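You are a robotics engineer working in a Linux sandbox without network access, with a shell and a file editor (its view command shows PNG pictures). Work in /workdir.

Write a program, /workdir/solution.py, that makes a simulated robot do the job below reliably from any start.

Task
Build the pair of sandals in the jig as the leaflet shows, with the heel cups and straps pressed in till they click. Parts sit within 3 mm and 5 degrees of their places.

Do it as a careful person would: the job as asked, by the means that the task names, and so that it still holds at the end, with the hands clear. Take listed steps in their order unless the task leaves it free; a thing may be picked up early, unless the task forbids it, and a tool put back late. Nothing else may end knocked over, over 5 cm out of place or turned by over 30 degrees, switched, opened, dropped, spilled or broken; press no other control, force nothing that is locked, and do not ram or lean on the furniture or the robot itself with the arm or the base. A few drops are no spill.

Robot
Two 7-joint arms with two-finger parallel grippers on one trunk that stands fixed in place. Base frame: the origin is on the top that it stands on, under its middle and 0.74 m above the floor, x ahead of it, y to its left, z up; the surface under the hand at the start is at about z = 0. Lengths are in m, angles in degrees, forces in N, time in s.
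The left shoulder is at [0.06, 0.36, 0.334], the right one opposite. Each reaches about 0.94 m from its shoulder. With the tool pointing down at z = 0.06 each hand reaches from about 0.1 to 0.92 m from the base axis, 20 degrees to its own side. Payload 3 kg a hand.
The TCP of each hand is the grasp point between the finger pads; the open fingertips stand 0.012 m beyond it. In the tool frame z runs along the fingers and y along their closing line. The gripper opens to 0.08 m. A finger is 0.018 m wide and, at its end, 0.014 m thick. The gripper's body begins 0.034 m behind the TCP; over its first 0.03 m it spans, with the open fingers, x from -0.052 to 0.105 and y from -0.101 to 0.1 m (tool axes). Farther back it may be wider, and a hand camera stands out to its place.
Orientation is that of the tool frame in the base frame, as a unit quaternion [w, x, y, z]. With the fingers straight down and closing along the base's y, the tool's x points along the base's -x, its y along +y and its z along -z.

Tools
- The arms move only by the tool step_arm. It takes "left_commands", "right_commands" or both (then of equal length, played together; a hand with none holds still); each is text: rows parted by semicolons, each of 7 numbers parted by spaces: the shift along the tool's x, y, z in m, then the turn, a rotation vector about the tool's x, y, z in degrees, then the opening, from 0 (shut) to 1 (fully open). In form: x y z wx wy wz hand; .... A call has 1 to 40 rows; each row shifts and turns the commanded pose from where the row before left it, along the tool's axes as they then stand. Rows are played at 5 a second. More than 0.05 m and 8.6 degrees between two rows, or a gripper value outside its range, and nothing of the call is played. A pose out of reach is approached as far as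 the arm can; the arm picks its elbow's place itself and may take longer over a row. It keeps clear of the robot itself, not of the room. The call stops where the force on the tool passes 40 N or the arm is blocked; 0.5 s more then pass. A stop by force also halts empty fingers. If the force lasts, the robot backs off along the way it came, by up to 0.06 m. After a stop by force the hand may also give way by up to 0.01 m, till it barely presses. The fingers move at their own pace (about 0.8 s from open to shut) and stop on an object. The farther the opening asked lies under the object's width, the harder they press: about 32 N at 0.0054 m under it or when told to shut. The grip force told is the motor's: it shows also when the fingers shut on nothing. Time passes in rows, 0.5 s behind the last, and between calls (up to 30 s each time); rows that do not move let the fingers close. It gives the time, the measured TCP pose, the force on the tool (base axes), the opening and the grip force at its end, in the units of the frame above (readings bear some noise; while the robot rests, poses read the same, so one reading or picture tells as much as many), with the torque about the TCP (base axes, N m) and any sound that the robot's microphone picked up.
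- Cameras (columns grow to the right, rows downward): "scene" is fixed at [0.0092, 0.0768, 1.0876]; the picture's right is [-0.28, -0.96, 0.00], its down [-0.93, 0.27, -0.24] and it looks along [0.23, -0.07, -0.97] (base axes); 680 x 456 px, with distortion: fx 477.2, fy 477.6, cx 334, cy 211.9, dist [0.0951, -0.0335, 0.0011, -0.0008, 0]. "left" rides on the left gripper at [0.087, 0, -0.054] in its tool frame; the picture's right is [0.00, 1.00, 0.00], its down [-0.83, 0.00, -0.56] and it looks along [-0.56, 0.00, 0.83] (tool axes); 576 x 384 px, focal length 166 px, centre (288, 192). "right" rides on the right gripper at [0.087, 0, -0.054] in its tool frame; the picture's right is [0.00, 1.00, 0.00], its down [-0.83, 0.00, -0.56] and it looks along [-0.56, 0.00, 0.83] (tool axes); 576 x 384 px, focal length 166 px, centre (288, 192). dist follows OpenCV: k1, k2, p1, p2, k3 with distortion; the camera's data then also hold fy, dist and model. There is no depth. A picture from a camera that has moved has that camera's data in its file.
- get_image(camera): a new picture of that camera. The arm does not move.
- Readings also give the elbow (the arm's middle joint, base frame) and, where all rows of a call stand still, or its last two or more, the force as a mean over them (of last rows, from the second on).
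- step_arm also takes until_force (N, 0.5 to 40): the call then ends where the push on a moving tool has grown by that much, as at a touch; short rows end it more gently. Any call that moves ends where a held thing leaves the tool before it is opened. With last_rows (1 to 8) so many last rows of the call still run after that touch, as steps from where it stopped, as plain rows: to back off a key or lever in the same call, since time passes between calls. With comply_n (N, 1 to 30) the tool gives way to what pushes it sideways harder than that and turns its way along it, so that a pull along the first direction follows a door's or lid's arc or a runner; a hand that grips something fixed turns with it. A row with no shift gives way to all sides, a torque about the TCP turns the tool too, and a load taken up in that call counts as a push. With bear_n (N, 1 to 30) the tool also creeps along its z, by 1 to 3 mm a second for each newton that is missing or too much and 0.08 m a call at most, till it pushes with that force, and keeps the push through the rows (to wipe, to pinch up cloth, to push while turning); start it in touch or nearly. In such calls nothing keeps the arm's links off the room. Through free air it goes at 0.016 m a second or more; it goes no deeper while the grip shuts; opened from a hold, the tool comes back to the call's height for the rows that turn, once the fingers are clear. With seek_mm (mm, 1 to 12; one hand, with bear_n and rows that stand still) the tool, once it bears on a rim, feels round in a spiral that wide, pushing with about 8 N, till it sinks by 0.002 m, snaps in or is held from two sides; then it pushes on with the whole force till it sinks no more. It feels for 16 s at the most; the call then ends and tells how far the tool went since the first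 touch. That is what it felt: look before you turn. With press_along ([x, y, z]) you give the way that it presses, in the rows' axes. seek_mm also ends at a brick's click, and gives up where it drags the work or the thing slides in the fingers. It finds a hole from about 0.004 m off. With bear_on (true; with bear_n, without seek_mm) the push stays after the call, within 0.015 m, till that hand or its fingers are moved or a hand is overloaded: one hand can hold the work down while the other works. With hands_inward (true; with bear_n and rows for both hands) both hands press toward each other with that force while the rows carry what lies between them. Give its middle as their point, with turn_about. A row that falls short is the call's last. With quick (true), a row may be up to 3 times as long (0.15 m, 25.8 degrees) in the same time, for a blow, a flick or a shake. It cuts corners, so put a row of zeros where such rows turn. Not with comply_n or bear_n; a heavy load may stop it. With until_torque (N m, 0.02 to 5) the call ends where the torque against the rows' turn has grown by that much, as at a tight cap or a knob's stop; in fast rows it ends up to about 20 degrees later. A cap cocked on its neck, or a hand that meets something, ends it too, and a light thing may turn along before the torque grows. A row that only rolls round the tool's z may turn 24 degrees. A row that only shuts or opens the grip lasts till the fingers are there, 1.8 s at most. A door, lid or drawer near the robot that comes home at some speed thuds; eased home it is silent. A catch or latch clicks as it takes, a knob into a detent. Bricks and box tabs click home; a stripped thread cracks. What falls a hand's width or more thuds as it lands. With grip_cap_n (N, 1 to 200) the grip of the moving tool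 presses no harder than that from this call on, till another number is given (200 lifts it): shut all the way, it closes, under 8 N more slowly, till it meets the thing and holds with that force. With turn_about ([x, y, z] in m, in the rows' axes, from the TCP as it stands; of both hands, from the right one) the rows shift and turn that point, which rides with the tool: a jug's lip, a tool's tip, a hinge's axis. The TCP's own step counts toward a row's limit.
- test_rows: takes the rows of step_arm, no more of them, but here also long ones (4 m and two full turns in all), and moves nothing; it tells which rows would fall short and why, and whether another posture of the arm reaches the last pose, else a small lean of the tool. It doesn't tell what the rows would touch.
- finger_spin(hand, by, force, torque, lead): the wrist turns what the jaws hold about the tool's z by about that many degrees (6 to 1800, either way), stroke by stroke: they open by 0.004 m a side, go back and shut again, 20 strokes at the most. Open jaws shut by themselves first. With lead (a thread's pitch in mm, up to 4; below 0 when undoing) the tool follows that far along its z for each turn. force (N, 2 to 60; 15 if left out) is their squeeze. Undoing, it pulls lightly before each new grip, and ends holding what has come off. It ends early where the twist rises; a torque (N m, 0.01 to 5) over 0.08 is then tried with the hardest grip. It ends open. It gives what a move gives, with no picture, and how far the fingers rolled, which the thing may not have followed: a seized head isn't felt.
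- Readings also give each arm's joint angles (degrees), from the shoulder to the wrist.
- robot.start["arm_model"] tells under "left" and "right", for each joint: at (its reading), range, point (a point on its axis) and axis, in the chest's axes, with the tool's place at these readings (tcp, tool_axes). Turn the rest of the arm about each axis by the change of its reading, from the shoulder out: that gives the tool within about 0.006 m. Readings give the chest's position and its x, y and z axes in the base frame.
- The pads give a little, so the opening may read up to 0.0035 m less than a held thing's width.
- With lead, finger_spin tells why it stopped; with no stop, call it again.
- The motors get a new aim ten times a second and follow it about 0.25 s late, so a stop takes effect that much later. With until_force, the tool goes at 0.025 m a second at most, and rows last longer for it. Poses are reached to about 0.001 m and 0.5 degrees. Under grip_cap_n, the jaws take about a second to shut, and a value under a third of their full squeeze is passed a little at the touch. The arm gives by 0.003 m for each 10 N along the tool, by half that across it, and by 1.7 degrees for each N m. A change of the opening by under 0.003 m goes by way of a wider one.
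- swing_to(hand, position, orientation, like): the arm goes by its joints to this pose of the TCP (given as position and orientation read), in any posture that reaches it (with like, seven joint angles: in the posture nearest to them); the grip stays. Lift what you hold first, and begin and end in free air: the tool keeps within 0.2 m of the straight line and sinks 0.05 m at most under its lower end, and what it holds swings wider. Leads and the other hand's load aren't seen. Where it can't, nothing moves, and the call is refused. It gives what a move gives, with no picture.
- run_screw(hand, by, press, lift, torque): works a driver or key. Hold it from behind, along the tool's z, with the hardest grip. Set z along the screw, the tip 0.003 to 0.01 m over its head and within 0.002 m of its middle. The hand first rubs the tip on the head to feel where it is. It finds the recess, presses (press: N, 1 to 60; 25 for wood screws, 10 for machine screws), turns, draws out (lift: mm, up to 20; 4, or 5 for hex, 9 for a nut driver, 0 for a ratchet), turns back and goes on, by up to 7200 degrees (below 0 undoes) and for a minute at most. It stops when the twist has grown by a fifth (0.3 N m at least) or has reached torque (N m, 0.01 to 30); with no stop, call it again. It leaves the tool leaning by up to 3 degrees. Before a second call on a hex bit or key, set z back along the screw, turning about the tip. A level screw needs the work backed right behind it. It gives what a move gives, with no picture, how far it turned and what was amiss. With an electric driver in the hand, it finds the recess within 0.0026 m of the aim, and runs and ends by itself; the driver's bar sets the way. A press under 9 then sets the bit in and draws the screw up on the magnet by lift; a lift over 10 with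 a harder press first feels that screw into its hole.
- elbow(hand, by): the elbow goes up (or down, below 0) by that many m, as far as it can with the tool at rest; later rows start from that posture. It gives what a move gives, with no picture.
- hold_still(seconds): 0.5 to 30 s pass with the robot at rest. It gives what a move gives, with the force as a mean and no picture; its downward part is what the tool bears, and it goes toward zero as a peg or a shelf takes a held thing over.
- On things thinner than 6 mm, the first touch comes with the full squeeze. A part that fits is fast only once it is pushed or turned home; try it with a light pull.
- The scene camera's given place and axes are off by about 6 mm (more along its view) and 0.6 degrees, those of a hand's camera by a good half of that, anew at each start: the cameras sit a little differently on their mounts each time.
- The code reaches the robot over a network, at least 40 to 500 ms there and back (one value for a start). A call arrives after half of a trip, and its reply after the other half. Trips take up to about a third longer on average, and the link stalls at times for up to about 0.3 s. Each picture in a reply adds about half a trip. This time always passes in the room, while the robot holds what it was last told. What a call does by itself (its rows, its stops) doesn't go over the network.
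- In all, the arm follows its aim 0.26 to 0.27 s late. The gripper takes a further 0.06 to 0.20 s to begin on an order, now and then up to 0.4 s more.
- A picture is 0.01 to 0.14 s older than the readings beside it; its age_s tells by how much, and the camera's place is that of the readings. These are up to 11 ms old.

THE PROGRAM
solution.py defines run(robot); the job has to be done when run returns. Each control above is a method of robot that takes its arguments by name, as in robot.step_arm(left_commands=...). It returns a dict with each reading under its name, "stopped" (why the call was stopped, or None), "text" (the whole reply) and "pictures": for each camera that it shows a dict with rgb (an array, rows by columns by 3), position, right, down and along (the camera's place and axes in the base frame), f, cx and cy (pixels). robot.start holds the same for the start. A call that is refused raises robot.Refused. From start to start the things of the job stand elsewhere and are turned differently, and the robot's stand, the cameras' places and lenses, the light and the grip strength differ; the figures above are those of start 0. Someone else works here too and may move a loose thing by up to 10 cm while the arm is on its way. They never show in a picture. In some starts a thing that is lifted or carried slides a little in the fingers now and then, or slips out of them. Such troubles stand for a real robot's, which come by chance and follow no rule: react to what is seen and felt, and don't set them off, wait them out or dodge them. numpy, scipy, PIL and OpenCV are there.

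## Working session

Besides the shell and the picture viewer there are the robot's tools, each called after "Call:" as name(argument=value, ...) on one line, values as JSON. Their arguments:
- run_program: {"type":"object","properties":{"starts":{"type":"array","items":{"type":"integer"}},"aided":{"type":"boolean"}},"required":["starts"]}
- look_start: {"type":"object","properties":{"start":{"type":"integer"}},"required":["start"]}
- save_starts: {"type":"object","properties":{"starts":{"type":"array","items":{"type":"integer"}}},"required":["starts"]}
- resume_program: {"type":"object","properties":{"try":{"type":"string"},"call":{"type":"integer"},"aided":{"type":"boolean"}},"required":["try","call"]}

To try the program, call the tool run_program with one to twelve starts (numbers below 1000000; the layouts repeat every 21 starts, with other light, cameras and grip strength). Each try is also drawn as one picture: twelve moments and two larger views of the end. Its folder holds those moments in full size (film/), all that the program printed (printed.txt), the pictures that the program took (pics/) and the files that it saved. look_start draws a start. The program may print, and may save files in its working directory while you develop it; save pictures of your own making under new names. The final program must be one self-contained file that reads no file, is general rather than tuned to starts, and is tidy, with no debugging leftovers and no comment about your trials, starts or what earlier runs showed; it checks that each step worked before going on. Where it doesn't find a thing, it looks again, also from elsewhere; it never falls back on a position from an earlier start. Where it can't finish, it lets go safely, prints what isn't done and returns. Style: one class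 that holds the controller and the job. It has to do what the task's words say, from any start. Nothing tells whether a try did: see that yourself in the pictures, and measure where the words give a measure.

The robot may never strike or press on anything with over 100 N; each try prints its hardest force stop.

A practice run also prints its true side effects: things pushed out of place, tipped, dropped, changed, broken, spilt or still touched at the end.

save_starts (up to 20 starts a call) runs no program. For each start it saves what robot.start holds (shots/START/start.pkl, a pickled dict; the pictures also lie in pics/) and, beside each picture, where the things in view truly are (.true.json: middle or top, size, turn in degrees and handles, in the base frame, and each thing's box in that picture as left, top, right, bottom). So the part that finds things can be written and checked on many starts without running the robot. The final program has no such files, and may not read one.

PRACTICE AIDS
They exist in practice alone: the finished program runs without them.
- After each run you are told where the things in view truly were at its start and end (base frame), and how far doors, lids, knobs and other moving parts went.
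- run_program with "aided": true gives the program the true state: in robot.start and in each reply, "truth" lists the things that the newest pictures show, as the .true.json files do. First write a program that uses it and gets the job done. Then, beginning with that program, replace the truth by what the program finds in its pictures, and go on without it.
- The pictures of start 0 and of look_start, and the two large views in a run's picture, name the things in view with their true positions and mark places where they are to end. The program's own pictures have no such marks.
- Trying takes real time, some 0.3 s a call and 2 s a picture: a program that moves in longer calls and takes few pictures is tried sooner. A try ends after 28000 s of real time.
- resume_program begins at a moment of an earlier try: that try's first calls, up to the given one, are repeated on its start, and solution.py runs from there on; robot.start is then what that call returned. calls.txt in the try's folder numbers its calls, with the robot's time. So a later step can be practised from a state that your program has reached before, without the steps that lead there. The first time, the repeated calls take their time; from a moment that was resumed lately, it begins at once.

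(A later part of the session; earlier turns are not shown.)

View /workdir/runs/002_start1/pics/000_scene.png

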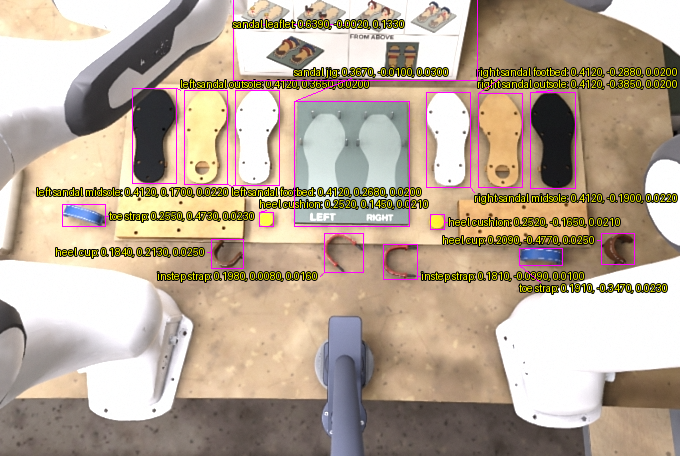

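```bash
cd /workdir && python3 -c "
import json
for s in range(20):
    d=json.load(open(f'shots/{s}/pics/000_scene.true.json'))
    print('---',s)
    for t in d['things']:
        if 'sole' in t['name'] or 'footbed' in t['name']: 
            print('   ',t['name'][:1]+t['name'].split()[-1][:3],t['centre'],t['yaw'],end='')
    print()
    for t in d['things']:
        if not('sole' in t['name'] or 'footbed' in t['name']): 
            print('   ',t['name'],t['centre'],t['size'],t['yaw'],t['tilt'],t['foot_top_z'], {k:v for k,v in t.items() if k not in ('name','centre','size','yaw','tilt','foot_top_z','box')})
"
```

```text
--- 0
    lout [0.412, 0.265, 0.02] 0.0    lmid [0.412, 0.07, 0.022] 0.0    lfoo [0.412, 0.168, 0.02] 0.0    rout [0.412, -0.486, 0.02] 0.0    rmid [0.412, -0.291, 0.022] 0.0    rfoo [0.412, -0.388, 0.02] 0.0
    heel cushion [0.252, 0.045, 0.021] [0.026, 0.026, 0.008] -90.0 0 [0.017, 0.026] {}
    heel cushion [0.252, -0.265, 0.021] [0.026, 0.026, 0.008] -90.0 0 [0.017, 0.026] {}
    heel cup [0.185, 0.177, 0.025] [0.04, 0.045, 0.05] -174.0 0 [0.0, 0.05] {}
    instep strap [0.166, 0.259, 0.01] [0.02, 0.06, 0.06] -131.0 90 [0.0, 0.02] {}
    toe strap [0.436, 0.333, 0.023] [0.02, 0.07, 0.046] 83.0 0 [0.0, 0.047] {}
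    heel cup [0.193, -0.343, 0.027] [0.04, 0.045, 0.05] 108.0 19 [-0.006, 0.06] {}
    instep strap [0.193, -0.195, 0.015] [0.02, 0.06, 0.06] 0.0 79 [-0.003, 0.034] {}
    toe strap [0.383, -0.574, 0.023] [0.02, 0.07, 0.046] 6.0 0 [0.0, 0.047] {}
    sandal leaflet [0.642, -0.105, 0.133] [0.42, 0.193, 0.265] -91.0 0 [0.0, 0.265] {}
    sandal jig [0.367, -0.11, 0.03] [0.21, 0.24, 0.041] -90.0 0 [0.009, 0.05] {}
--- 1
    lout [0.412, 0.365, 0.02] 0.0    lmid [0.412, 0.17, 0.022] 0.0    lfoo [0.412, 0.268, 0.02] 0.0    rout [0.412, -0.385, 0.02] 0.0    rmid [0.412, -0.19, 0.022] 0.0    rfoo [0.412, -0.288, 0.02] 0.0
    heel cushion [0.252, 0.145, 0.021] [0.026, 0.026, 0.008] -90.0 0 [0.017, 0.026] {}
    heel cushion [0.252, -0.165, 0.021] [0.026, 0.026, 0.008] -90.0 0 [0.017, 0.026] {}
    heel cup [0.184, 0.213, 0.025] [0.04, 0.045, 0.05] -31.0 0 [0.0, 0.05] {}
    instep strap [0.198, 0.008, 0.016] [0.02, 0.06, 0.06] 0.0 82 [-0.002, 0.035] {}
    toe strap [0.255, 0.473, 0.023] [0.02, 0.07, 0.046] -15.0 0 [0.0, 0.047] {}
    heel cup [0.209, -0.477, 0.025] [0.04, 0.045, 0.05] -113.0 0 [0.0, 0.05] {}
    instep strap [0.181, -0.099, 0.01] [0.02, 0.06, 0.06] -92.0 90 [0.0, 0.02] {}
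    toe strap [0.191, -0.347, 0.023] [0.02, 0.07, 0.046] 175.0 0 [0.0, 0.047] {}
    sandal leaflet [0.639, -0.002, 0.133] [0.42, 0.193, 0.265] -91.0 0 [0.0, 0.265] {}
    sandal jig [0.367, -0.01, 0.03] [0.21, 0.24, 0.041] -90.0 0 [0.009, 0.05] {}
--- 2
    lout [0.412, 0.365, 0.02] 0.0    lmid [0.412, 0.17, 0.022] 0.0    lfoo [0.412, 0.268, 0.02] 0.0    rout [0.412, -0.386, 0.02] 0.0    rmid [0.412, -0.191, 0.022] 0.0    rfoo [0.412, -0.288, 0.02] 0.0
    heel cushion [0.252, 0.145, 0.021] [0.026, 0.026, 0.008] -90.0 0 [0.017, 0.026] {}
    heel cushion [0.252, -0.165, 0.021] [0.026, 0.026, 0.008] -90.0 0 [0.017, 0.026] {}
    heel cup [0.212, 0.458, 0.025] [0.04, 0.045, 0.05] -114.0 0 [0.0, 0.05] {}
    instep strap [0.328, 0.498, 0.01] [0.02, 0.06, 0.06] 51.0 90 [0.0, 0.02] {}
    toe strap [0.178, 0.378, 0.01] [0.02, 0.07, 0.046] -10.0 90 [0.0, 0.02] {}
    heel cup [0.163, -0.126, 0.025] [0.04, 0.045, 0.05] 102.0 0 [0.0, 0.05] {}
    instep strap [0.179, -0.223, 0.01] [0.02, 0.06, 0.06] -68.0 90 [0.0, 0.02] {}
    toe strap [0.189, -0.413, 0.013] [0.02, 0.07, 0.046] 180.0 76 [-0.004, 0.031] {}
    sandal leaflet [0.643, -0.016, 0.133] [0.42, 0.193, 0.265] -91.0 0 [0.0, 0.265] {}
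--- 3
    lout [0.412, 0.265, 0.02] 0.0    lmid [0.412, 0.07, 0.022] 0.0    lfoo [0.412, 0.168, 0.02] 0.0    rout [0.412, -0.485, 0.02] 0.0    rmid [0.412, -0.29, 0.022] 0.0    rfoo [0.412, -0.388, 0.02] 0.0
    heel cushion [0.252, 0.045, 0.021] [0.026, 0.026, 0.008] -90.0 0 [0.017, 0.026] {}
    heel cushion [0.252, -0.265, 0.021] [0.026, 0.026, 0.008] -90.0 0 [0.017, 0.026] {}
    heel cup [0.167, -0.132, 0.025] [0.04, 0.045, 0.05] -92.0 0 [0.0, 0.05] {}
    instep strap [0.174, -0.032, 0.01] [0.02, 0.06, 0.06] 102.0 90 [0.0, 0.02] {}
    toe strap [0.199, 0.341, 0.023] [0.02, 0.07, 0.046] 157.0 0 [0.0, 0.047] {}
    heel cup [0.197, -0.573, 0.025] [0.04, 0.045, 0.05] -69.0 0 [0.0, 0.05] {}
    instep strap [0.132, -0.176, 0.01] [0.02, 0.06, 0.06] -7.0 90 [0.0, 0.02] {}
    toe strap [0.147, -0.451, 0.023] [0.02, 0.07, 0.046] 121.0 0 [0.0, 0.047] {}
    sandal leaflet [0.637, -0.11, 0.133] [0.42, 0.193, 0.265] -90.0 0 [0.0, 0.265] {}
    sandal jig [0.367, -0.11, 0.03] [0.21, 0.24, 0.041] -90.0 0 [0.009, 0.05] {}
--- 4
    lout [0.412, 0.465, 0.02] 0.0    lmid [0.412, 0.27, 0.022] 0.0    lfoo [0.412, 0.368, 0.02] 0.0    rout [0.412, -0.285, 0.02] 0.0    rmid [0.412, -0.09, 0.022] 0.0    rfoo [0.412, -0.188, 0.02] 0.0
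    heel cushion [0.252, 0.245, 0.021] [0.026, 0.026, 0.008] -90.0 0 [0.017, 0.026] {}
    heel cushion [0.252, -0.065, 0.021] [0.026, 0.026, 0.008] -90.0 0 [0.017, 0.026] {}
    heel cup [0.157, 0.452, 0.025] [0.04, 0.045, 0.05] 48.0 0 [0.0, 0.05] {}
    instep strap [0.389, 0.545, 0.03] [0.02, 0.06, 0.06] -133.0 1 [0.0, 0.06] {}
    toe strap [0.185, 0.204, 0.015] [0.02, 0.07, 0.046] -11.0 93 [-0.002, 0.032] {}
    heel cup [0.377, -0.368, 0.025] [0.04, 0.045, 0.05] -151.0 0 [0.0, 0.05] {}
    instep strap [0.183, -0.209, 0.03] [0.02, 0.06, 0.06] 83.0 1 [0.0, 0.06] {}
    toe strap [0.172, -0.286, 0.023] [0.02, 0.07, 0.046] -32.0 0 [0.0, 0.047] {}
--- 5
    lout [0.412, 0.465, 0.02] 0.0    lmid [0.412, 0.27, 0.022] 0.0    lfoo [0.412, 0.368, 0.02] 0.0    rout [0.412, -0.285, 0.02] 0.0    rmid [0.412, -0.09, 0.022] 0.0    rfoo [0.412, -0.188, 0.02] 0.0
    heel cushion [0.252, 0.245, 0.021] [0.026, 0.026, 0.008] -90.0 0 [0.017, 0.026] {}
    heel cushion [0.252, -0.065, 0.021] [0.026, 0.026, 0.008] -90.0 0 [0.017, 0.026] {}
    heel cup [0.184, 0.092, 0.025] [0.04, 0.045, 0.05] 62.0 0 [0.0, 0.05] {}
    instep strap [0.306, 0.534, 0.015] [0.02, 0.06, 0.06] 116.0 94 [-0.002, 0.032] {}
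    heel cup [0.315, -0.395, 0.025] [0.04, 0.045, 0.05] -159.0 0 [0.0, 0.05] {}
    instep strap [0.132, -0.135, 0.01] [0.02, 0.06, 0.06] -30.0 90 [0.0, 0.02] {}
    toe strap [0.195, -0.019, 0.016] [0.02, 0.07, 0.046] 0.0 99 [-0.002, 0.034] {}
    sandal leaflet [0.64, 0.068, 0.133] [0.42, 0.193, 0.265] -91.0 0 [0.0, 0.265] {}
    sandal jig [0.367, 0.09, 0.03] [0.21, 0.24, 0.041] -90.0 0 [0.009, 0.05] {}
    sandal board [0.367, 0.09, 0.015] [0.86, 0.31, 0.029] -90.0 0 [0.0, 0.029] {}
--- 6
    lout [0.412, 0.365, 0.02] 0.0    lmid [0.412, 0.17, 0.022] 0.0    lfoo [0.412, 0.268, 0.02] 0.0    rout [0.412, -0.385, 0.02] 0.0    rmid [0.412, -0.19, 0.022] 0.0    rfoo [0.412, -0.288, 0.02] 0.0
    heel cushion [0.252, 0.145, 0.021] [0.026, 0.026, 0.008] -90.0 0 [0.017, 0.026] {}
    heel cushion [0.252, -0.165, 0.021] [0.026, 0.026, 0.008] -90.0 0 [0.017, 0.026] {}
    heel cup [0.186, 0.309, 0.025] [0.04, 0.045, 0.05] -50.0 0 [0.0, 0.05] {}
    instep strap [0.202, 0.019, 0.03] [0.02, 0.06, 0.06] 178.0 1 [0.0, 0.06] {}
    toe strap [0.185, 0.146, 0.024] [0.02, 0.07, 0.046] -131.0 176 [-0.002, 0.049] {}
    heel cup [0.182, -0.176, 0.025] [0.04, 0.045, 0.05] -149.0 0 [0.0, 0.05] {}
    instep strap [0.325, -0.489, 0.01] [0.02, 0.06, 0.06] 105.0 90 [0.0, 0.02] {}
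    sandal leaflet [0.637, -0.01, 0.133] [0.42, 0.193, 0.265] -90.0 0 [0.0, 0.265] {}
    sandal jig [0.367, -0.01, 0.03] [0.21, 0.24, 0.041] -90.0 0 [0.009, 0.05] {}
    sandal board [0.367, -0.01, 0.015] [0.86, 0.31, 0.029] -90.0 0 [0.0, 0.029] {}
--- 7
    lout [0.412, 0.315, 0.02] 0.0    lmid [0.412, 0.12, 0.022] 0.0    lfoo [0.412, 0.218, 0.02] 0.0    rout [0.412, -0.435, 0.02] 0.0    rmid [0.412, -0.24, 0.022] 0.0    rfoo [0.412, -0.338, 0.02] 0.0
    heel cushion [0.252, 0.095, 0.021] [0.026, 0.026, 0.008] -90.0 0 [0.017, 0.026] {}
    heel cushion [0.252, -0.215, 0.021] [0.026, 0.026, 0.008] -90.0 0 [0.017, 0.026] {}
    heel cup [0.162, 0.07, 0.025] [0.04, 0.045, 0.05] 133.0 0 [0.0, 0.05] {}
    instep strap [0.172, 0.202, 0.01] [0.02, 0.06, 0.06] -32.0 90 [0.0, 0.02] {}
    toe strap [0.221, 0.402, 0.015] [0.02, 0.07, 0.046] -129.0 94 [-0.002, 0.032] {}
    heel cup [0.465, -0.517, 0.025] [0.04, 0.045, 0.05] 12.0 0 [0.0, 0.05] {}
    instep strap [0.147, -0.139, 0.01] [0.02, 0.06, 0.06] -51.0 90 [0.0, 0.02] {}
    sandal leaflet [0.643, -0.078, 0.133] [0.42, 0.193, 0.265] -90.0 0 [0.0, 0.265] {}
    sandal jig [0.367, -0.06, 0.03] [0.21, 0.24, 0.041] -90.0 0 [0.009, 0.05] {}
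--- 8
    lout [0.412, 0.365, 0.02] 0.0    lmid [0.412, 0.17, 0.022] 0.0    lfoo [0.412, 0.268, 0.02] 0.0    rout [0.412, -0.385, 0.02] 0.0    rmid [0.412, -0.19, 0.022] 0.0    rfoo [0.412, -0.288, 0.02] 0.0
    heel cushion [0.252, 0.145, 0.021] [0.026, 0.026, 0.008] -90.0 0 [0.017, 0.026] {}
    heel cushion [0.252, -0.165, 0.021] [0.026, 0.026, 0.008] -90.0 0 [0.017, 0.026] {}
    heel cup [0.169, -0.01, 0.025] [0.04, 0.045, 0.05] -167.0 0 [0.0, 0.05] {}
    instep strap [0.174, 0.193, 0.01] [0.02, 0.06, 0.06] -74.0 90 [0.0, 0.02] {}
    toe strap [0.243, 0.427, 0.023] [0.02, 0.07, 0.046] 93.0 0 [0.0, 0.047] {}
    heel cup [0.188, -0.289, 0.025] [0.04, 0.045, 0.05] 19.0 0 [0.0, 0.05] {}
    instep strap [0.189, -0.147, 0.03] [0.02, 0.06, 0.06] -130.0 1 [0.0, 0.06] {}
    toe strap [0.242, -0.484, 0.023] [0.02, 0.07, 0.046] 118.0 0 [0.0, 0.047] {}
    sandal leaflet [0.637, -0.01, 0.133] [0.42, 0.193, 0.265] -90.0 0 [0.0, 0.265] {}
    sandal jig [0.367, -0.01, 0.03] [0.21, 0.24, 0.041] -90.0 0 [0.009, 0.05] {}
--- 9
    lout [0.412, 0.315, 0.02] 0.0    lmid [0.412, 0.12, 0.022] 0.0    lfoo [0.412, 0.218, 0.02] 0.0    rout [0.412, -0.436, 0.02] 0.0    rmid [0.412, -0.241, 0.022] 0.0    rfoo [0.412, -0.338, 0.02] 0.0
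    heel cushion [0.252, 0.095, 0.021] [0.026, 0.026, 0.008] -90.0 0 [0.017, 0.026] {}
    heel cushion [0.252, -0.215, 0.021] [0.026, 0.026, 0.008] -90.0 0 [0.017, 0.026] {}
    heel cup [0.153, 0.001, 0.02] [0.04, 0.045, 0.05] 78.0 90 [-0.003, 0.042] {}
    instep strap [0.17, 0.272, 0.01] [0.02, 0.06, 0.06] -101.0 90 [0.0, 0.02] {}
    toe strap [0.229, 0.397, 0.011] [0.02, 0.07, 0.046] 76.0 92 [0.0, 0.022] {}
    heel cup [0.173, -0.043, 0.025] [0.04, 0.045, 0.05] 146.0 0 [0.0, 0.05] {}
    instep strap [0.169, -0.172, 0.01] [0.02, 0.06, 0.06] -86.0 90 [0.0, 0.02] {}
    toe strap [0.285, -0.478, 0.029] [0.02, 0.07, 0.046] -180.0 11 [0.0, 0.059] {}
    sandal leaflet [0.644, -0.036, 0.133] [0.42, 0.193, 0.265] -91.0 0 [0.0, 0.265] {}
    sandal jig [0.367, -0.06, 0.03] [0.21, 0.24, 0.041] -90.0 0 [0.009, 0.05] {}
--- 10
    lout [0.412, 0.265, 0.02] 0.0    lmid [0.412, 0.07, 0.022] 0.0    lfoo [0.412, 0.168, 0.02] 0.0    rout [0.412, -0.486, 0.02] 0.0    rmid [0.412, -0.291, 0.022] 0.0    rfoo [0.412, -0.388, 0.02] 0.0
    heel cushion [0.252, 0.045, 0.021] [0.026, 0.026, 0.008] -90.0 0 [0.017, 0.026] {}
    heel cushion [0.252, -0.265, 0.021] [0.026, 0.026, 0.008] -90.0 0 [0.017, 0.026] {}
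    heel cup [0.175, 0.179, 0.025] [0.04, 0.045, 0.05] -90.0 0 [0.0, 0.05] {}
    instep strap [0.167, 0.037, 0.01] [0.02, 0.06, 0.06] -15.0 90 [0.0, 0.02] {}
    toe strap [0.176, 0.285, 0.01] [0.02, 0.07, 0.046] -85.0 90 [0.0, 0.02] {}
    heel cup [0.153, -0.095, 0.025] [0.04, 0.045, 0.05] -85.0 0 [0.0, 0.05] {}
    instep strap [0.253, -0.591, 0.01] [0.02, 0.06, 0.06] 121.0 90 [0.0, 0.02] {}
    toe strap [0.166, -0.483, 0.023] [0.02, 0.07, 0.046] -52.0 0 [0.0, 0.047] {}
    sandal leaflet [0.637, -0.11, 0.133] [0.42, 0.193, 0.265] -90.0 0 [0.0, 0.265] {}
    sandal jig [0.367, -0.11, 0.03] [0.21, 0.24, 0.041] -90.0 0 [0.009, 0.05] {}
--- 11
    lout [0.412, 0.465, 0.02] 0.0    lmid [0.412, 0.27, 0.022] 0.0    lfoo [0.412, 0.368, 0.02] 0.0    rout [0.412, -0.285, 0.02] 0.0    rmid [0.412, -0.09, 0.022] 0.0    rfoo [0.412, -0.188, 0.02] 0.0
    heel cushion [0.252, 0.245, 0.021] [0.026, 0.026, 0.008] -90.0 0 [0.017, 0.026] {}
    heel cushion [0.252, -0.065, 0.021] [0.026, 0.026, 0.008] -90.0 0 [0.017, 0.026] {}
    heel cup [0.184, 0.415, 0.025] [0.04, 0.045, 0.05] 166.0 0 [0.0, 0.05] {}
    instep strap [0.182, 0.113, 0.01] [0.02, 0.06, 0.06] 14.0 90 [0.0, 0.02] {}
    toe strap [0.225, 0.565, 0.023] [0.02, 0.07, 0.046] 67.0 0 [0.0, 0.047] {}
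    heel cup [0.174, -0.076, 0.025] [0.04, 0.045, 0.05] 12.0 0 [0.0, 0.05] {}
    instep strap [0.155, -0.241, 0.01] [0.02, 0.06, 0.06] 144.0 90 [0.0, 0.02] {}
    toe strap [0.138, -0.166, 0.01] [0.02, 0.07, 0.046] 175.0 90 [0.0, 0.02] {}
    sandal leaflet [0.646, 0.099, 0.133] [0.42, 0.193, 0.265] -89.0 0 [0.0, 0.265] {}
    sandal jig [0.367, 0.09, 0.03] [0.21, 0.24, 0.041] -90.0 0 [0.009, 0.05] {}
--- 12
    lout [0.412, 0.465, 0.02] 0.0    lmid [0.412, 0.27, 0.022] 0.0    lfoo [0.412, 0.368, 0.02] 0.0    rout [0.412, -0.286, 0.02] 0.0    rmid [0.412, -0.091, 0.022] 0.0    rfoo [0.412, -0.188, 0.02] 0.0
    heel cushion [0.252, 0.245, 0.021] [0.026, 0.026, 0.008] -90.0 0 [0.017, 0.026] {}
    heel cushion [0.252, -0.065, 0.021] [0.026, 0.026, 0.008] -90.0 0 [0.017, 0.026] {}
    instep strap [0.18, 0.335, 0.01] [0.02, 0.06, 0.06] -130.0 90 [0.0, 0.02] {}
    toe strap [0.159, 0.487, 0.023] [0.02, 0.07, 0.046] -14.0 0 [0.0, 0.047] {}
    heel cup [0.363, -0.385, 0.025] [0.04, 0.045, 0.05] -63.0 0 [0.0, 0.05] {}
    instep strap [0.191, -0.263, 0.02] [0.02, 0.06, 0.06] 0.0 49 [-0.007, 0.047] {}
    toe strap [0.154, -0.065, 0.023] [0.02, 0.07, 0.046] 36.0 0 [0.0, 0.047] {}
    sandal leaflet [0.637, 0.09, 0.133] [0.42, 0.193, 0.265] -90.0 0 [0.0, 0.265] {}
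    sandal jig [0.367, 0.09, 0.03] [0.21, 0.24, 0.041] -90.0 0 [0.009, 0.05] {}
    sandal board [0.367, 0.09, 0.015] [0.86, 0.31, 0.029] -90.0 0 [0.0, 0.029] {}
--- 13
    lout [0.412, 0.465, 0.02] 0.0    lmid [0.412, 0.27, 0.022] 0.0    lfoo [0.412, 0.368, 0.02] 0.0    rout [0.412, -0.285, 0.02] 0.0    rmid [0.412, -0.09, 0.022] 0.0    rfoo [0.412, -0.188, 0.02] 0.0
    heel cushion [0.252, 0.245, 0.021] [0.026, 0.026, 0.008] -90.0 0 [0.017, 0.026] {}
    heel cushion [0.252, -0.065, 0.021] [0.026, 0.026, 0.008] -90.0 0 [0.017, 0.026] {}
    heel cup [0.251, 0.32, 0.036] [0.04, 0.045, 0.05] 0.0 0 [0.011, 0.061] {}
    instep strap [0.195, 0.134, 0.015] [0.02, 0.06, 0.06] 0.0 77 [-0.004, 0.034] {}
    toe strap [0.189, 0.299, 0.023] [0.02, 0.07, 0.046] 28.0 179 [-0.001, 0.047] {}
    heel cup [0.233, -0.367, 0.025] [0.04, 0.045, 0.05] -129.0 0 [0.0, 0.05] {}
    instep strap [0.157, -0.112, 0.01] [0.02, 0.06, 0.06] 124.0 90 [0.0, 0.02] {}
    toe strap [0.191, -0.005, 0.023] [0.02, 0.07, 0.046] 30.0 0 [0.0, 0.047] {}
    sandal leaflet [0.639, 0.101, 0.133] [0.42, 0.193, 0.265] -91.0 0 [0.0, 0.265] {}
    sandal jig [0.367, 0.09, 0.03] [0.21, 0.24, 0.041] -90.0 0 [0.009, 0.05] {}
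--- 14
    lout [0.412, 0.265, 0.02] 0.0    lmid [0.412, 0.07, 0.022] 0.0    lfoo [0.412, 0.168, 0.02] 0.0    rout [0.412, -0.485, 0.02] 0.0    rmid [0.412, -0.29, 0.022] 0.0    rfoo [0.412, -0.388, 0.02] 0.0
    heel cushion [0.252, 0.045, 0.021] [0.026, 0.026, 0.008] -90.0 0 [0.017, 0.026] {}
    heel cushion [0.252, -0.265, 0.021] [0.026, 0.026, 0.008] -90.0 0 [0.017, 0.026] {}
    heel cup [0.152, 0.081, 0.025] [0.04, 0.045, 0.05] -148.0 0 [0.0, 0.05] {}
    instep strap [0.183, -0.071, 0.01] [0.02, 0.06, 0.06] -86.0 90 [0.0, 0.02] {}
    toe strap [0.214, 0.355, 0.023] [0.02, 0.07, 0.046] 114.0 0 [0.0, 0.047] {}
    heel cup [0.194, -0.202, 0.025] [0.04, 0.045, 0.05] 142.0 0 [0.0, 0.05] {}
    instep strap [0.239, -0.565, 0.03] [0.02, 0.06, 0.06] -41.0 1 [0.0, 0.06] {}
    toe strap [0.178, -0.544, 0.023] [0.02, 0.07, 0.046] 11.0 0 [0.0, 0.047] {}
    sandal leaflet [0.637, -0.11, 0.133] [0.42, 0.193, 0.265] -90.0 0 [0.0, 0.265] {}
    sandal jig [0.367, -0.11, 0.03] [0.21, 0.24, 0.041] -90.0 0 [0.009, 0.05] {}
--- 15
    lout [0.412, 0.365, 0.02] 0.0    lmid [0.412, 0.17, 0.022] 0.0    lfoo [0.412, 0.268, 0.02] 0.0    rout [0.412, -0.385, 0.02] 0.0    rmid [0.412, -0.19, 0.022] 0.0    rfoo [0.412, -0.288, 0.02] 0.0
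    heel cushion [0.252, 0.145, 0.021] [0.026, 0.026, 0.008] -90.0 0 [0.017, 0.026] {}
    heel cushion [0.252, -0.165, 0.021] [0.026, 0.026, 0.008] -90.0 0 [0.017, 0.026] {}
    heel cup [0.181, 0.403, 0.025] [0.04, 0.045, 0.05] 119.0 0 [0.0, 0.05] {}
    instep strap [0.201, 0.48, 0.01] [0.02, 0.06, 0.06] -32.0 90 [0.0, 0.02] {}
    heel cup [0.183, -0.29, 0.02] [0.04, 0.045, 0.05] 71.0 90 [-0.003, 0.042] {}
    instep strap [0.176, -0.112, 0.01] [0.02, 0.06, 0.06] -63.0 90 [0.0, 0.02] {}
    toe strap [0.181, -0.178, 0.023] [0.02, 0.07, 0.046] -30.0 0 [0.0, 0.047] {}
    sandal leaflet [0.637, -0.01, 0.133] [0.42, 0.193, 0.265] -90.0 0 [0.0, 0.265] {}
    sandal jig [0.367, -0.01, 0.03] [0.21, 0.24, 0.041] -90.0 0 [0.009, 0.05] {}
    sandal board [0.367, -0.01, 0.015] [0.86, 0.31, 0.029] -90.0 0 [0.0, 0.029] {}
--- 16
    lout [0.412, 0.415, 0.02] 0.0    lmid [0.412, 0.22, 0.022] 0.0    lfoo [0.412, 0.318, 0.02] 0.0    rout [0.412, -0.335, 0.02] 0.0    rmid [0.412, -0.14, 0.022] 0.0    rfoo [0.412, -0.238, 0.02] 0.0
    heel cushion [0.252, 0.195, 0.021] [0.026, 0.026, 0.008] -90.0 0 [0.017, 0.026] {}
    heel cushion [0.252, -0.115, 0.021] [0.026, 0.026, 0.008] -90.0 0 [0.017, 0.026] {}
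    heel cup [0.176, 0.157, 0.025] [0.04, 0.045, 0.05] 166.0 0 [0.0, 0.05] {}
    instep strap [0.165, 0.058, 0.01] [0.02, 0.06, 0.06] 87.0 90 [0.0, 0.02] {}
    toe strap [0.183, 0.383, 0.023] [0.02, 0.07, 0.046] 34.0 0 [0.0, 0.047] {}
    heel cup [0.443, -0.416, 0.025] [0.04, 0.045, 0.05] 113.0 0 [0.0, 0.05] {}
    instep strap [0.224, -0.395, 0.011] [0.02, 0.06, 0.06] -122.0 92 [0.0, 0.022] {}
    toe strap [0.149, -0.164, 0.023] [0.02, 0.07, 0.046] -54.0 0 [0.0, 0.047] {}
    sandal leaflet [0.641, -0.013, 0.133] [0.42, 0.193, 0.265] -88.0 0 [0.0, 0.265] {}
    sandal jig [0.367, 0.04, 0.03] [0.21, 0.24, 0.041] -90.0 0 [0.009, 0.05] {}
--- 17
    lout [0.412, 0.265, 0.02] 0.0    lmid [0.412, 0.07, 0.022] 0.0    lfoo [0.412, 0.168, 0.02] 0.0    rout [0.412, -0.486, 0.02] 0.0    rmid [0.412, -0.291, 0.022] 0.0    rfoo [0.412, -0.388, 0.02] 0.0
    heel cushion [0.252, 0.045, 0.021] [0.026, 0.026, 0.008] -90.0 0 [0.017, 0.026] {}
    heel cushion [0.252, -0.265, 0.021] [0.026, 0.026, 0.008] -90.0 0 [0.017, 0.026] {}
    heel cup [0.205, -0.167, 0.028] [0.04, 0.045, 0.05] -178.0 17 [-0.002, 0.058] {}
    instep strap [0.14, 0.024, 0.01] [0.02, 0.06, 0.06] -41.0 90 [0.0, 0.02] {}
    toe strap [0.155, 0.187, 0.023] [0.02, 0.07, 0.046] 124.0 0 [0.0, 0.047] {}
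    heel cup [0.414, -0.581, 0.025] [0.04, 0.045, 0.05] 161.0 0 [0.0, 0.05] {}
    instep strap [0.276, -0.589, 0.01] [0.02, 0.06, 0.06] 114.0 90 [0.0, 0.02] {}
    toe strap [0.169, -0.466, 0.01] [0.02, 0.07, 0.046] 72.0 90 [0.0, 0.02] {}
    sandal leaflet [0.643, -0.097, 0.133] [0.42, 0.193, 0.265] -89.0 0 [0.0, 0.265] {}
    sandal jig [0.367, -0.11, 0.03] [0.21, 0.24, 0.041] -90.0 0 [0.009, 0.05] {}
--- 18
    lout [0.412, 0.265, 0.02] 0.0    lmid [0.412, 0.07, 0.022] 0.0    lfoo [0.412, 0.168, 0.02] 0.0    rout [0.412, -0.485, 0.02] 0.0    rmid [0.412, -0.29, 0.022] 0.0    rfoo [0.412, -0.388, 0.02] 0.0
    heel cushion [0.252, 0.045, 0.021] [0.026, 0.026, 0.008] -90.0 0 [0.017, 0.026] {}
    heel cushion [0.252, -0.265, 0.021] [0.026, 0.026, 0.008] -90.0 0 [0.017, 0.026] {}
    heel cup [0.174, -0.158, 0.025] [0.04, 0.045, 0.05] 162.0 0 [0.0, 0.05] {}
    instep strap [0.228, 0.341, 0.011] [0.02, 0.06, 0.06] 79.0 91 [0.0, 0.022] {}
    toe strap [0.349, 0.346, 0.023] [0.02, 0.07, 0.046] 119.0 0 [0.0, 0.047] {}
    heel cup [0.179, -0.085, 0.025] [0.04, 0.045, 0.05] -106.0 0 [0.0, 0.05] {}
    instep strap [0.306, -0.567, 0.015] [0.02, 0.06, 0.06] 111.0 94 [-0.002, 0.032] {}
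    sandal leaflet [0.641, -0.003, 0.133] [0.42, 0.193, 0.265] -89.0 0 [0.0, 0.265] {}
    sandal jig [0.367, -0.11, 0.03] [0.21, 0.24, 0.041] -90.0 0 [0.009, 0.05] {}
    sandal board [0.367, -0.11, 0.015] [0.86, 0.31, 0.029] -90.0 0 [0.0, 0.029] {}
--- 19
    lout [0.362, 0.365, 0.02] 0.0    lmid [0.362, 0.17, 0.022] 0.0    lfoo [0.362, 0.268, 0.02] 0.0    rout [0.362, -0.386, 0.02] 0.0    rmid [0.362, -0.191, 0.022] 0.0    rfoo [0.362, -0.288, 0.02] 0.0
    heel cushion [0.202, 0.145, 0.021] [0.026, 0.026, 0.008] -90.0 0 [0.017, 0.026] {}
    heel cushion [0.202, -0.165, 0.021] [0.026, 0.026, 0.008] -90.0 0 [0.017, 0.026] {}
    heel cup [0.201, 0.22, 0.036] [0.04, 0.045, 0.05] 0.0 0 [0.011, 0.061] {}
    instep strap [0.153, 0.122, 0.015] [0.02, 0.06, 0.06] 38.0 93 [-0.002, 0.032] {}
    toe strap [0.121, 0.228, 0.01] [0.02, 0.07, 0.046] 150.0 90 [0.0, 0.02] {}
    heel cup [0.222, -0.464, 0.025] [0.04, 0.045, 0.05] 90.0 0 [0.0, 0.05] {}
    instep strap [0.121, -0.116, 0.01] [0.02, 0.06, 0.06] 99.0 90 [0.0, 0.02] {}
    toe strap [0.11, -0.196, 0.023] [0.02, 0.07, 0.046] -112.0 0 [0.0, 0.047] {}
    sandal leaflet [0.586, -0.149, 0.133] [0.42, 0.193, 0.265] -90.0 0 [0.0, 0.265] {}
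    sandal jig [0.317, -0.01, 0.03] [0.21, 0.24, 0.041] -90.0 0 [0.009, 0.05] {}
```

```bash
cd /workdir && mkdir -p v && python3 -c "
import pickle,numpy as np,cv2
ims=[]
for s in range(20):
    d=pickle.load(open(f'shots/{s}/start.pkl','rb'))
    p=d['pictures']['scene']
    im=p['rgb'].copy()
    cv2.putText(im,str(s),(5,25),0,0.9,(255,0,0),2)
    ims.append(im)
    print(s,p['position'],p['along'],p['f'],p['dist'],im.shape, d['left_position'],d['right_position'], d['pictures']['left']['f'])
for k in range(0,20,6):
    g=ims[k:k+6]
    while len(g)<6: g.append(np.zeros_like(ims[0]))
    M=np.vstack([np.hstack(g[i:i+2]) for i in range(0,6,2)])
    cv2.imwrite(f'v/m{k}.png',M[...,::-1])
"
```

```text
0 [0.0092 0.0768 1.0876] [ 0.2339 -0.0677 -0.9699] 477.2 [ 0.0951 -0.0335  0.0011 -0.0008  0.    ] (456, 680, 3) [0.6403, 0.2199, 0.256] [0.5559, -0.308, 0.2493] 165.8
1 [-0.0092  0.006   1.1177] [ 0.2558  0.0059 -0.9667] 613.6 [ 0.0951 -0.0335  0.0011 -0.0008  0.    ] (456, 680, 3) [0.4654, 0.2365, 0.3359] [0.5925, -0.2261, 0.3193] 165.8
2 [0.0187 0.735  0.8007] [ 0.295  -0.5906 -0.7511] 487.8 [ 0.0951 -0.0335  0.0011 -0.0008  0.    ] (456, 680, 3) [0.456, 0.33, 0.3444] [0.6781, -0.1031, 0.3474] 165.8
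3 [0.009  0.0162 1.104 ] [ 0.2651 -0.0979 -0.9592] 594.1 [ 0.0951 -0.0335  0.0011 -0.0008  0.    ] (456, 680, 3) [0.6416, 0.0611, 0.2846] [0.489, -0.3284, 0.302] 165.8
4 [0.0546 0.0914 1.1599] [ 0.2101  0.0011 -0.9777] 639.7 [ 0.0951 -0.0335  0.0011 -0.0008  0.    ] (456, 680, 3) [0.4543, 0.4825, 0.3561] [0.6945, -0.3601, 0.2406] 165.8
5 [0.0206 0.1564 1.1198] [ 0.1938 -0.0959 -0.9763] 638.9 [ 0.0951 -0.0335  0.0011 -0.0008  0.    ] (456, 680, 3) [0.3915, 0.4387, 0.2813] [0.4847, 0.0208, 0.3296] 165.8
6 [-0.0964 -0.0095  0.8866] [ 0.431  -0.0645 -0.9001] 326.1 [ 0.0951 -0.0335  0.0011 -0.0008  0.    ] (456, 680, 3) [0.5921, 0.1491, 0.3047] [0.6945, -0.36, 0.2406] 165.8
7 [-0.0973 -0.0183  1.1172] [ 0.4172  0.0032 -0.9088] 575.5 [ 0.0951 -0.0335  0.0011 -0.0008  0.    ] (456, 680, 3) [0.6449, 0.2419, 0.2491] [0.6267, -0.235, 0.3339] 165.8
8 [0.0279 0.0429 1.0934] [ 0.1855 -0.0059 -0.9826] 510.5 [ 0.0951 -0.0335  0.0011 -0.0008  0.    ] (456, 680, 3) [0.5928, 0.3276, 0.3397] [0.6673, -0.1779, 0.2851] 165.8
9 [-0.098  -0.0098  0.8854] [ 0.4129 -0.0654 -0.9084] 303.1 [ 0.0951 -0.0335  0.0011 -0.0008  0.    ] (456, 680, 3) [0.5783, 0.3171, 0.3425] [0.5267, -0.2295, 0.2883] 165.8
10 [ 0.0963 -0.1226  1.1333] [ 0.1414  0.0107 -0.9899] 608.2 [ 0.0951 -0.0335  0.0011 -0.0008  0.    ] (456, 680, 3) [0.5553, 0.0692, 0.2516] [0.4979, -0.4591, 0.3192] 165.8
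11 [ 0.0171 -0.1266  1.1265] [ 0.2267  0.1968 -0.9539] 577.2 [ 0.0951 -0.0335  0.0011 -0.0008  0.    ] (456, 680, 3) [0.5065, 0.4414, 0.257] [0.5457, -0.0919, 0.3084] 165.8
12 [0.011  0.7095 0.8264] [ 0.2797 -0.527  -0.8025] 494.7 [ 0.0951 -0.0335  0.0011 -0.0008  0.    ] (456, 680, 3) [0.4476, 0.3733, 0.3495] [0.6103, -0.0025, 0.3131] 165.8
13 [ 0.0311 -0.0265  1.0703] [ 0.2556  0.1241 -0.9588] 578.8 [ 0.0951 -0.0335  0.0011 -0.0008  0.    ] (456, 680, 3) [0.4011, 0.4222, 0.2789] [0.6709, -0.0431, 0.3361] 165.8
14 [ 0.0919 -0.0588  1.1401] [ 0.136  -0.0319 -0.9902] 522.0 [ 0.0951 -0.0335  0.0011 -0.0008  0.    ] (456, 680, 3) [0.5659, 0.0455, 0.3011] [0.391, -0.4674, 0.2876] 165.8
15 [-0.046   0.7467  0.8416] [ 0.3332 -0.5305 -0.7795] 552.2 [ 0.0951 -0.0335  0.0011 -0.0008  0.    ] (456, 680, 3) [0.429, 0.3526, 0.3314] [0.485, -0.0139, 0.2515] 165.8
16 [-0.0525  0.0641  1.4404] [ 0.2183 -0.024  -0.9756] 639.7 [ 0.0951 -0.0335  0.0011 -0.0008  0.    ] (456, 680, 3) [0.5305, 0.299, 0.319] [0.658, -0.1579, 0.2988] 165.8
17 [0.1009 0.0198 1.0982] [ 0.1856 -0.1267 -0.9744] 528.7 [ 0.0951 -0.0335  0.0011 -0.0008  0.    ] (456, 680, 3) [0.622, -0.0079, 0.3172] [0.5036, -0.4446, 0.2661] 165.8
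18 [-0.0171 -0.0705  1.1118] [ 0.2881  0.0029 -0.9576] 596.3 [ 0.0951 -0.0335  0.0011 -0.0008  0.    ] (456, 680, 3) [0.5663, 0.1438, 0.2628] [0.5084, -0.316, 0.3288] 165.8
19 [-0.054   0.1497  1.0305] [ 0.3145 -0.1633 -0.9351] 429.6 [ 0.0951 -0.0335  0.0011 -0.0008  0.    ] (456, 680, 3) [0.4932, 0.2649, 0.2636] [0.6247, -0.1075, 0.2868] 165.8
```

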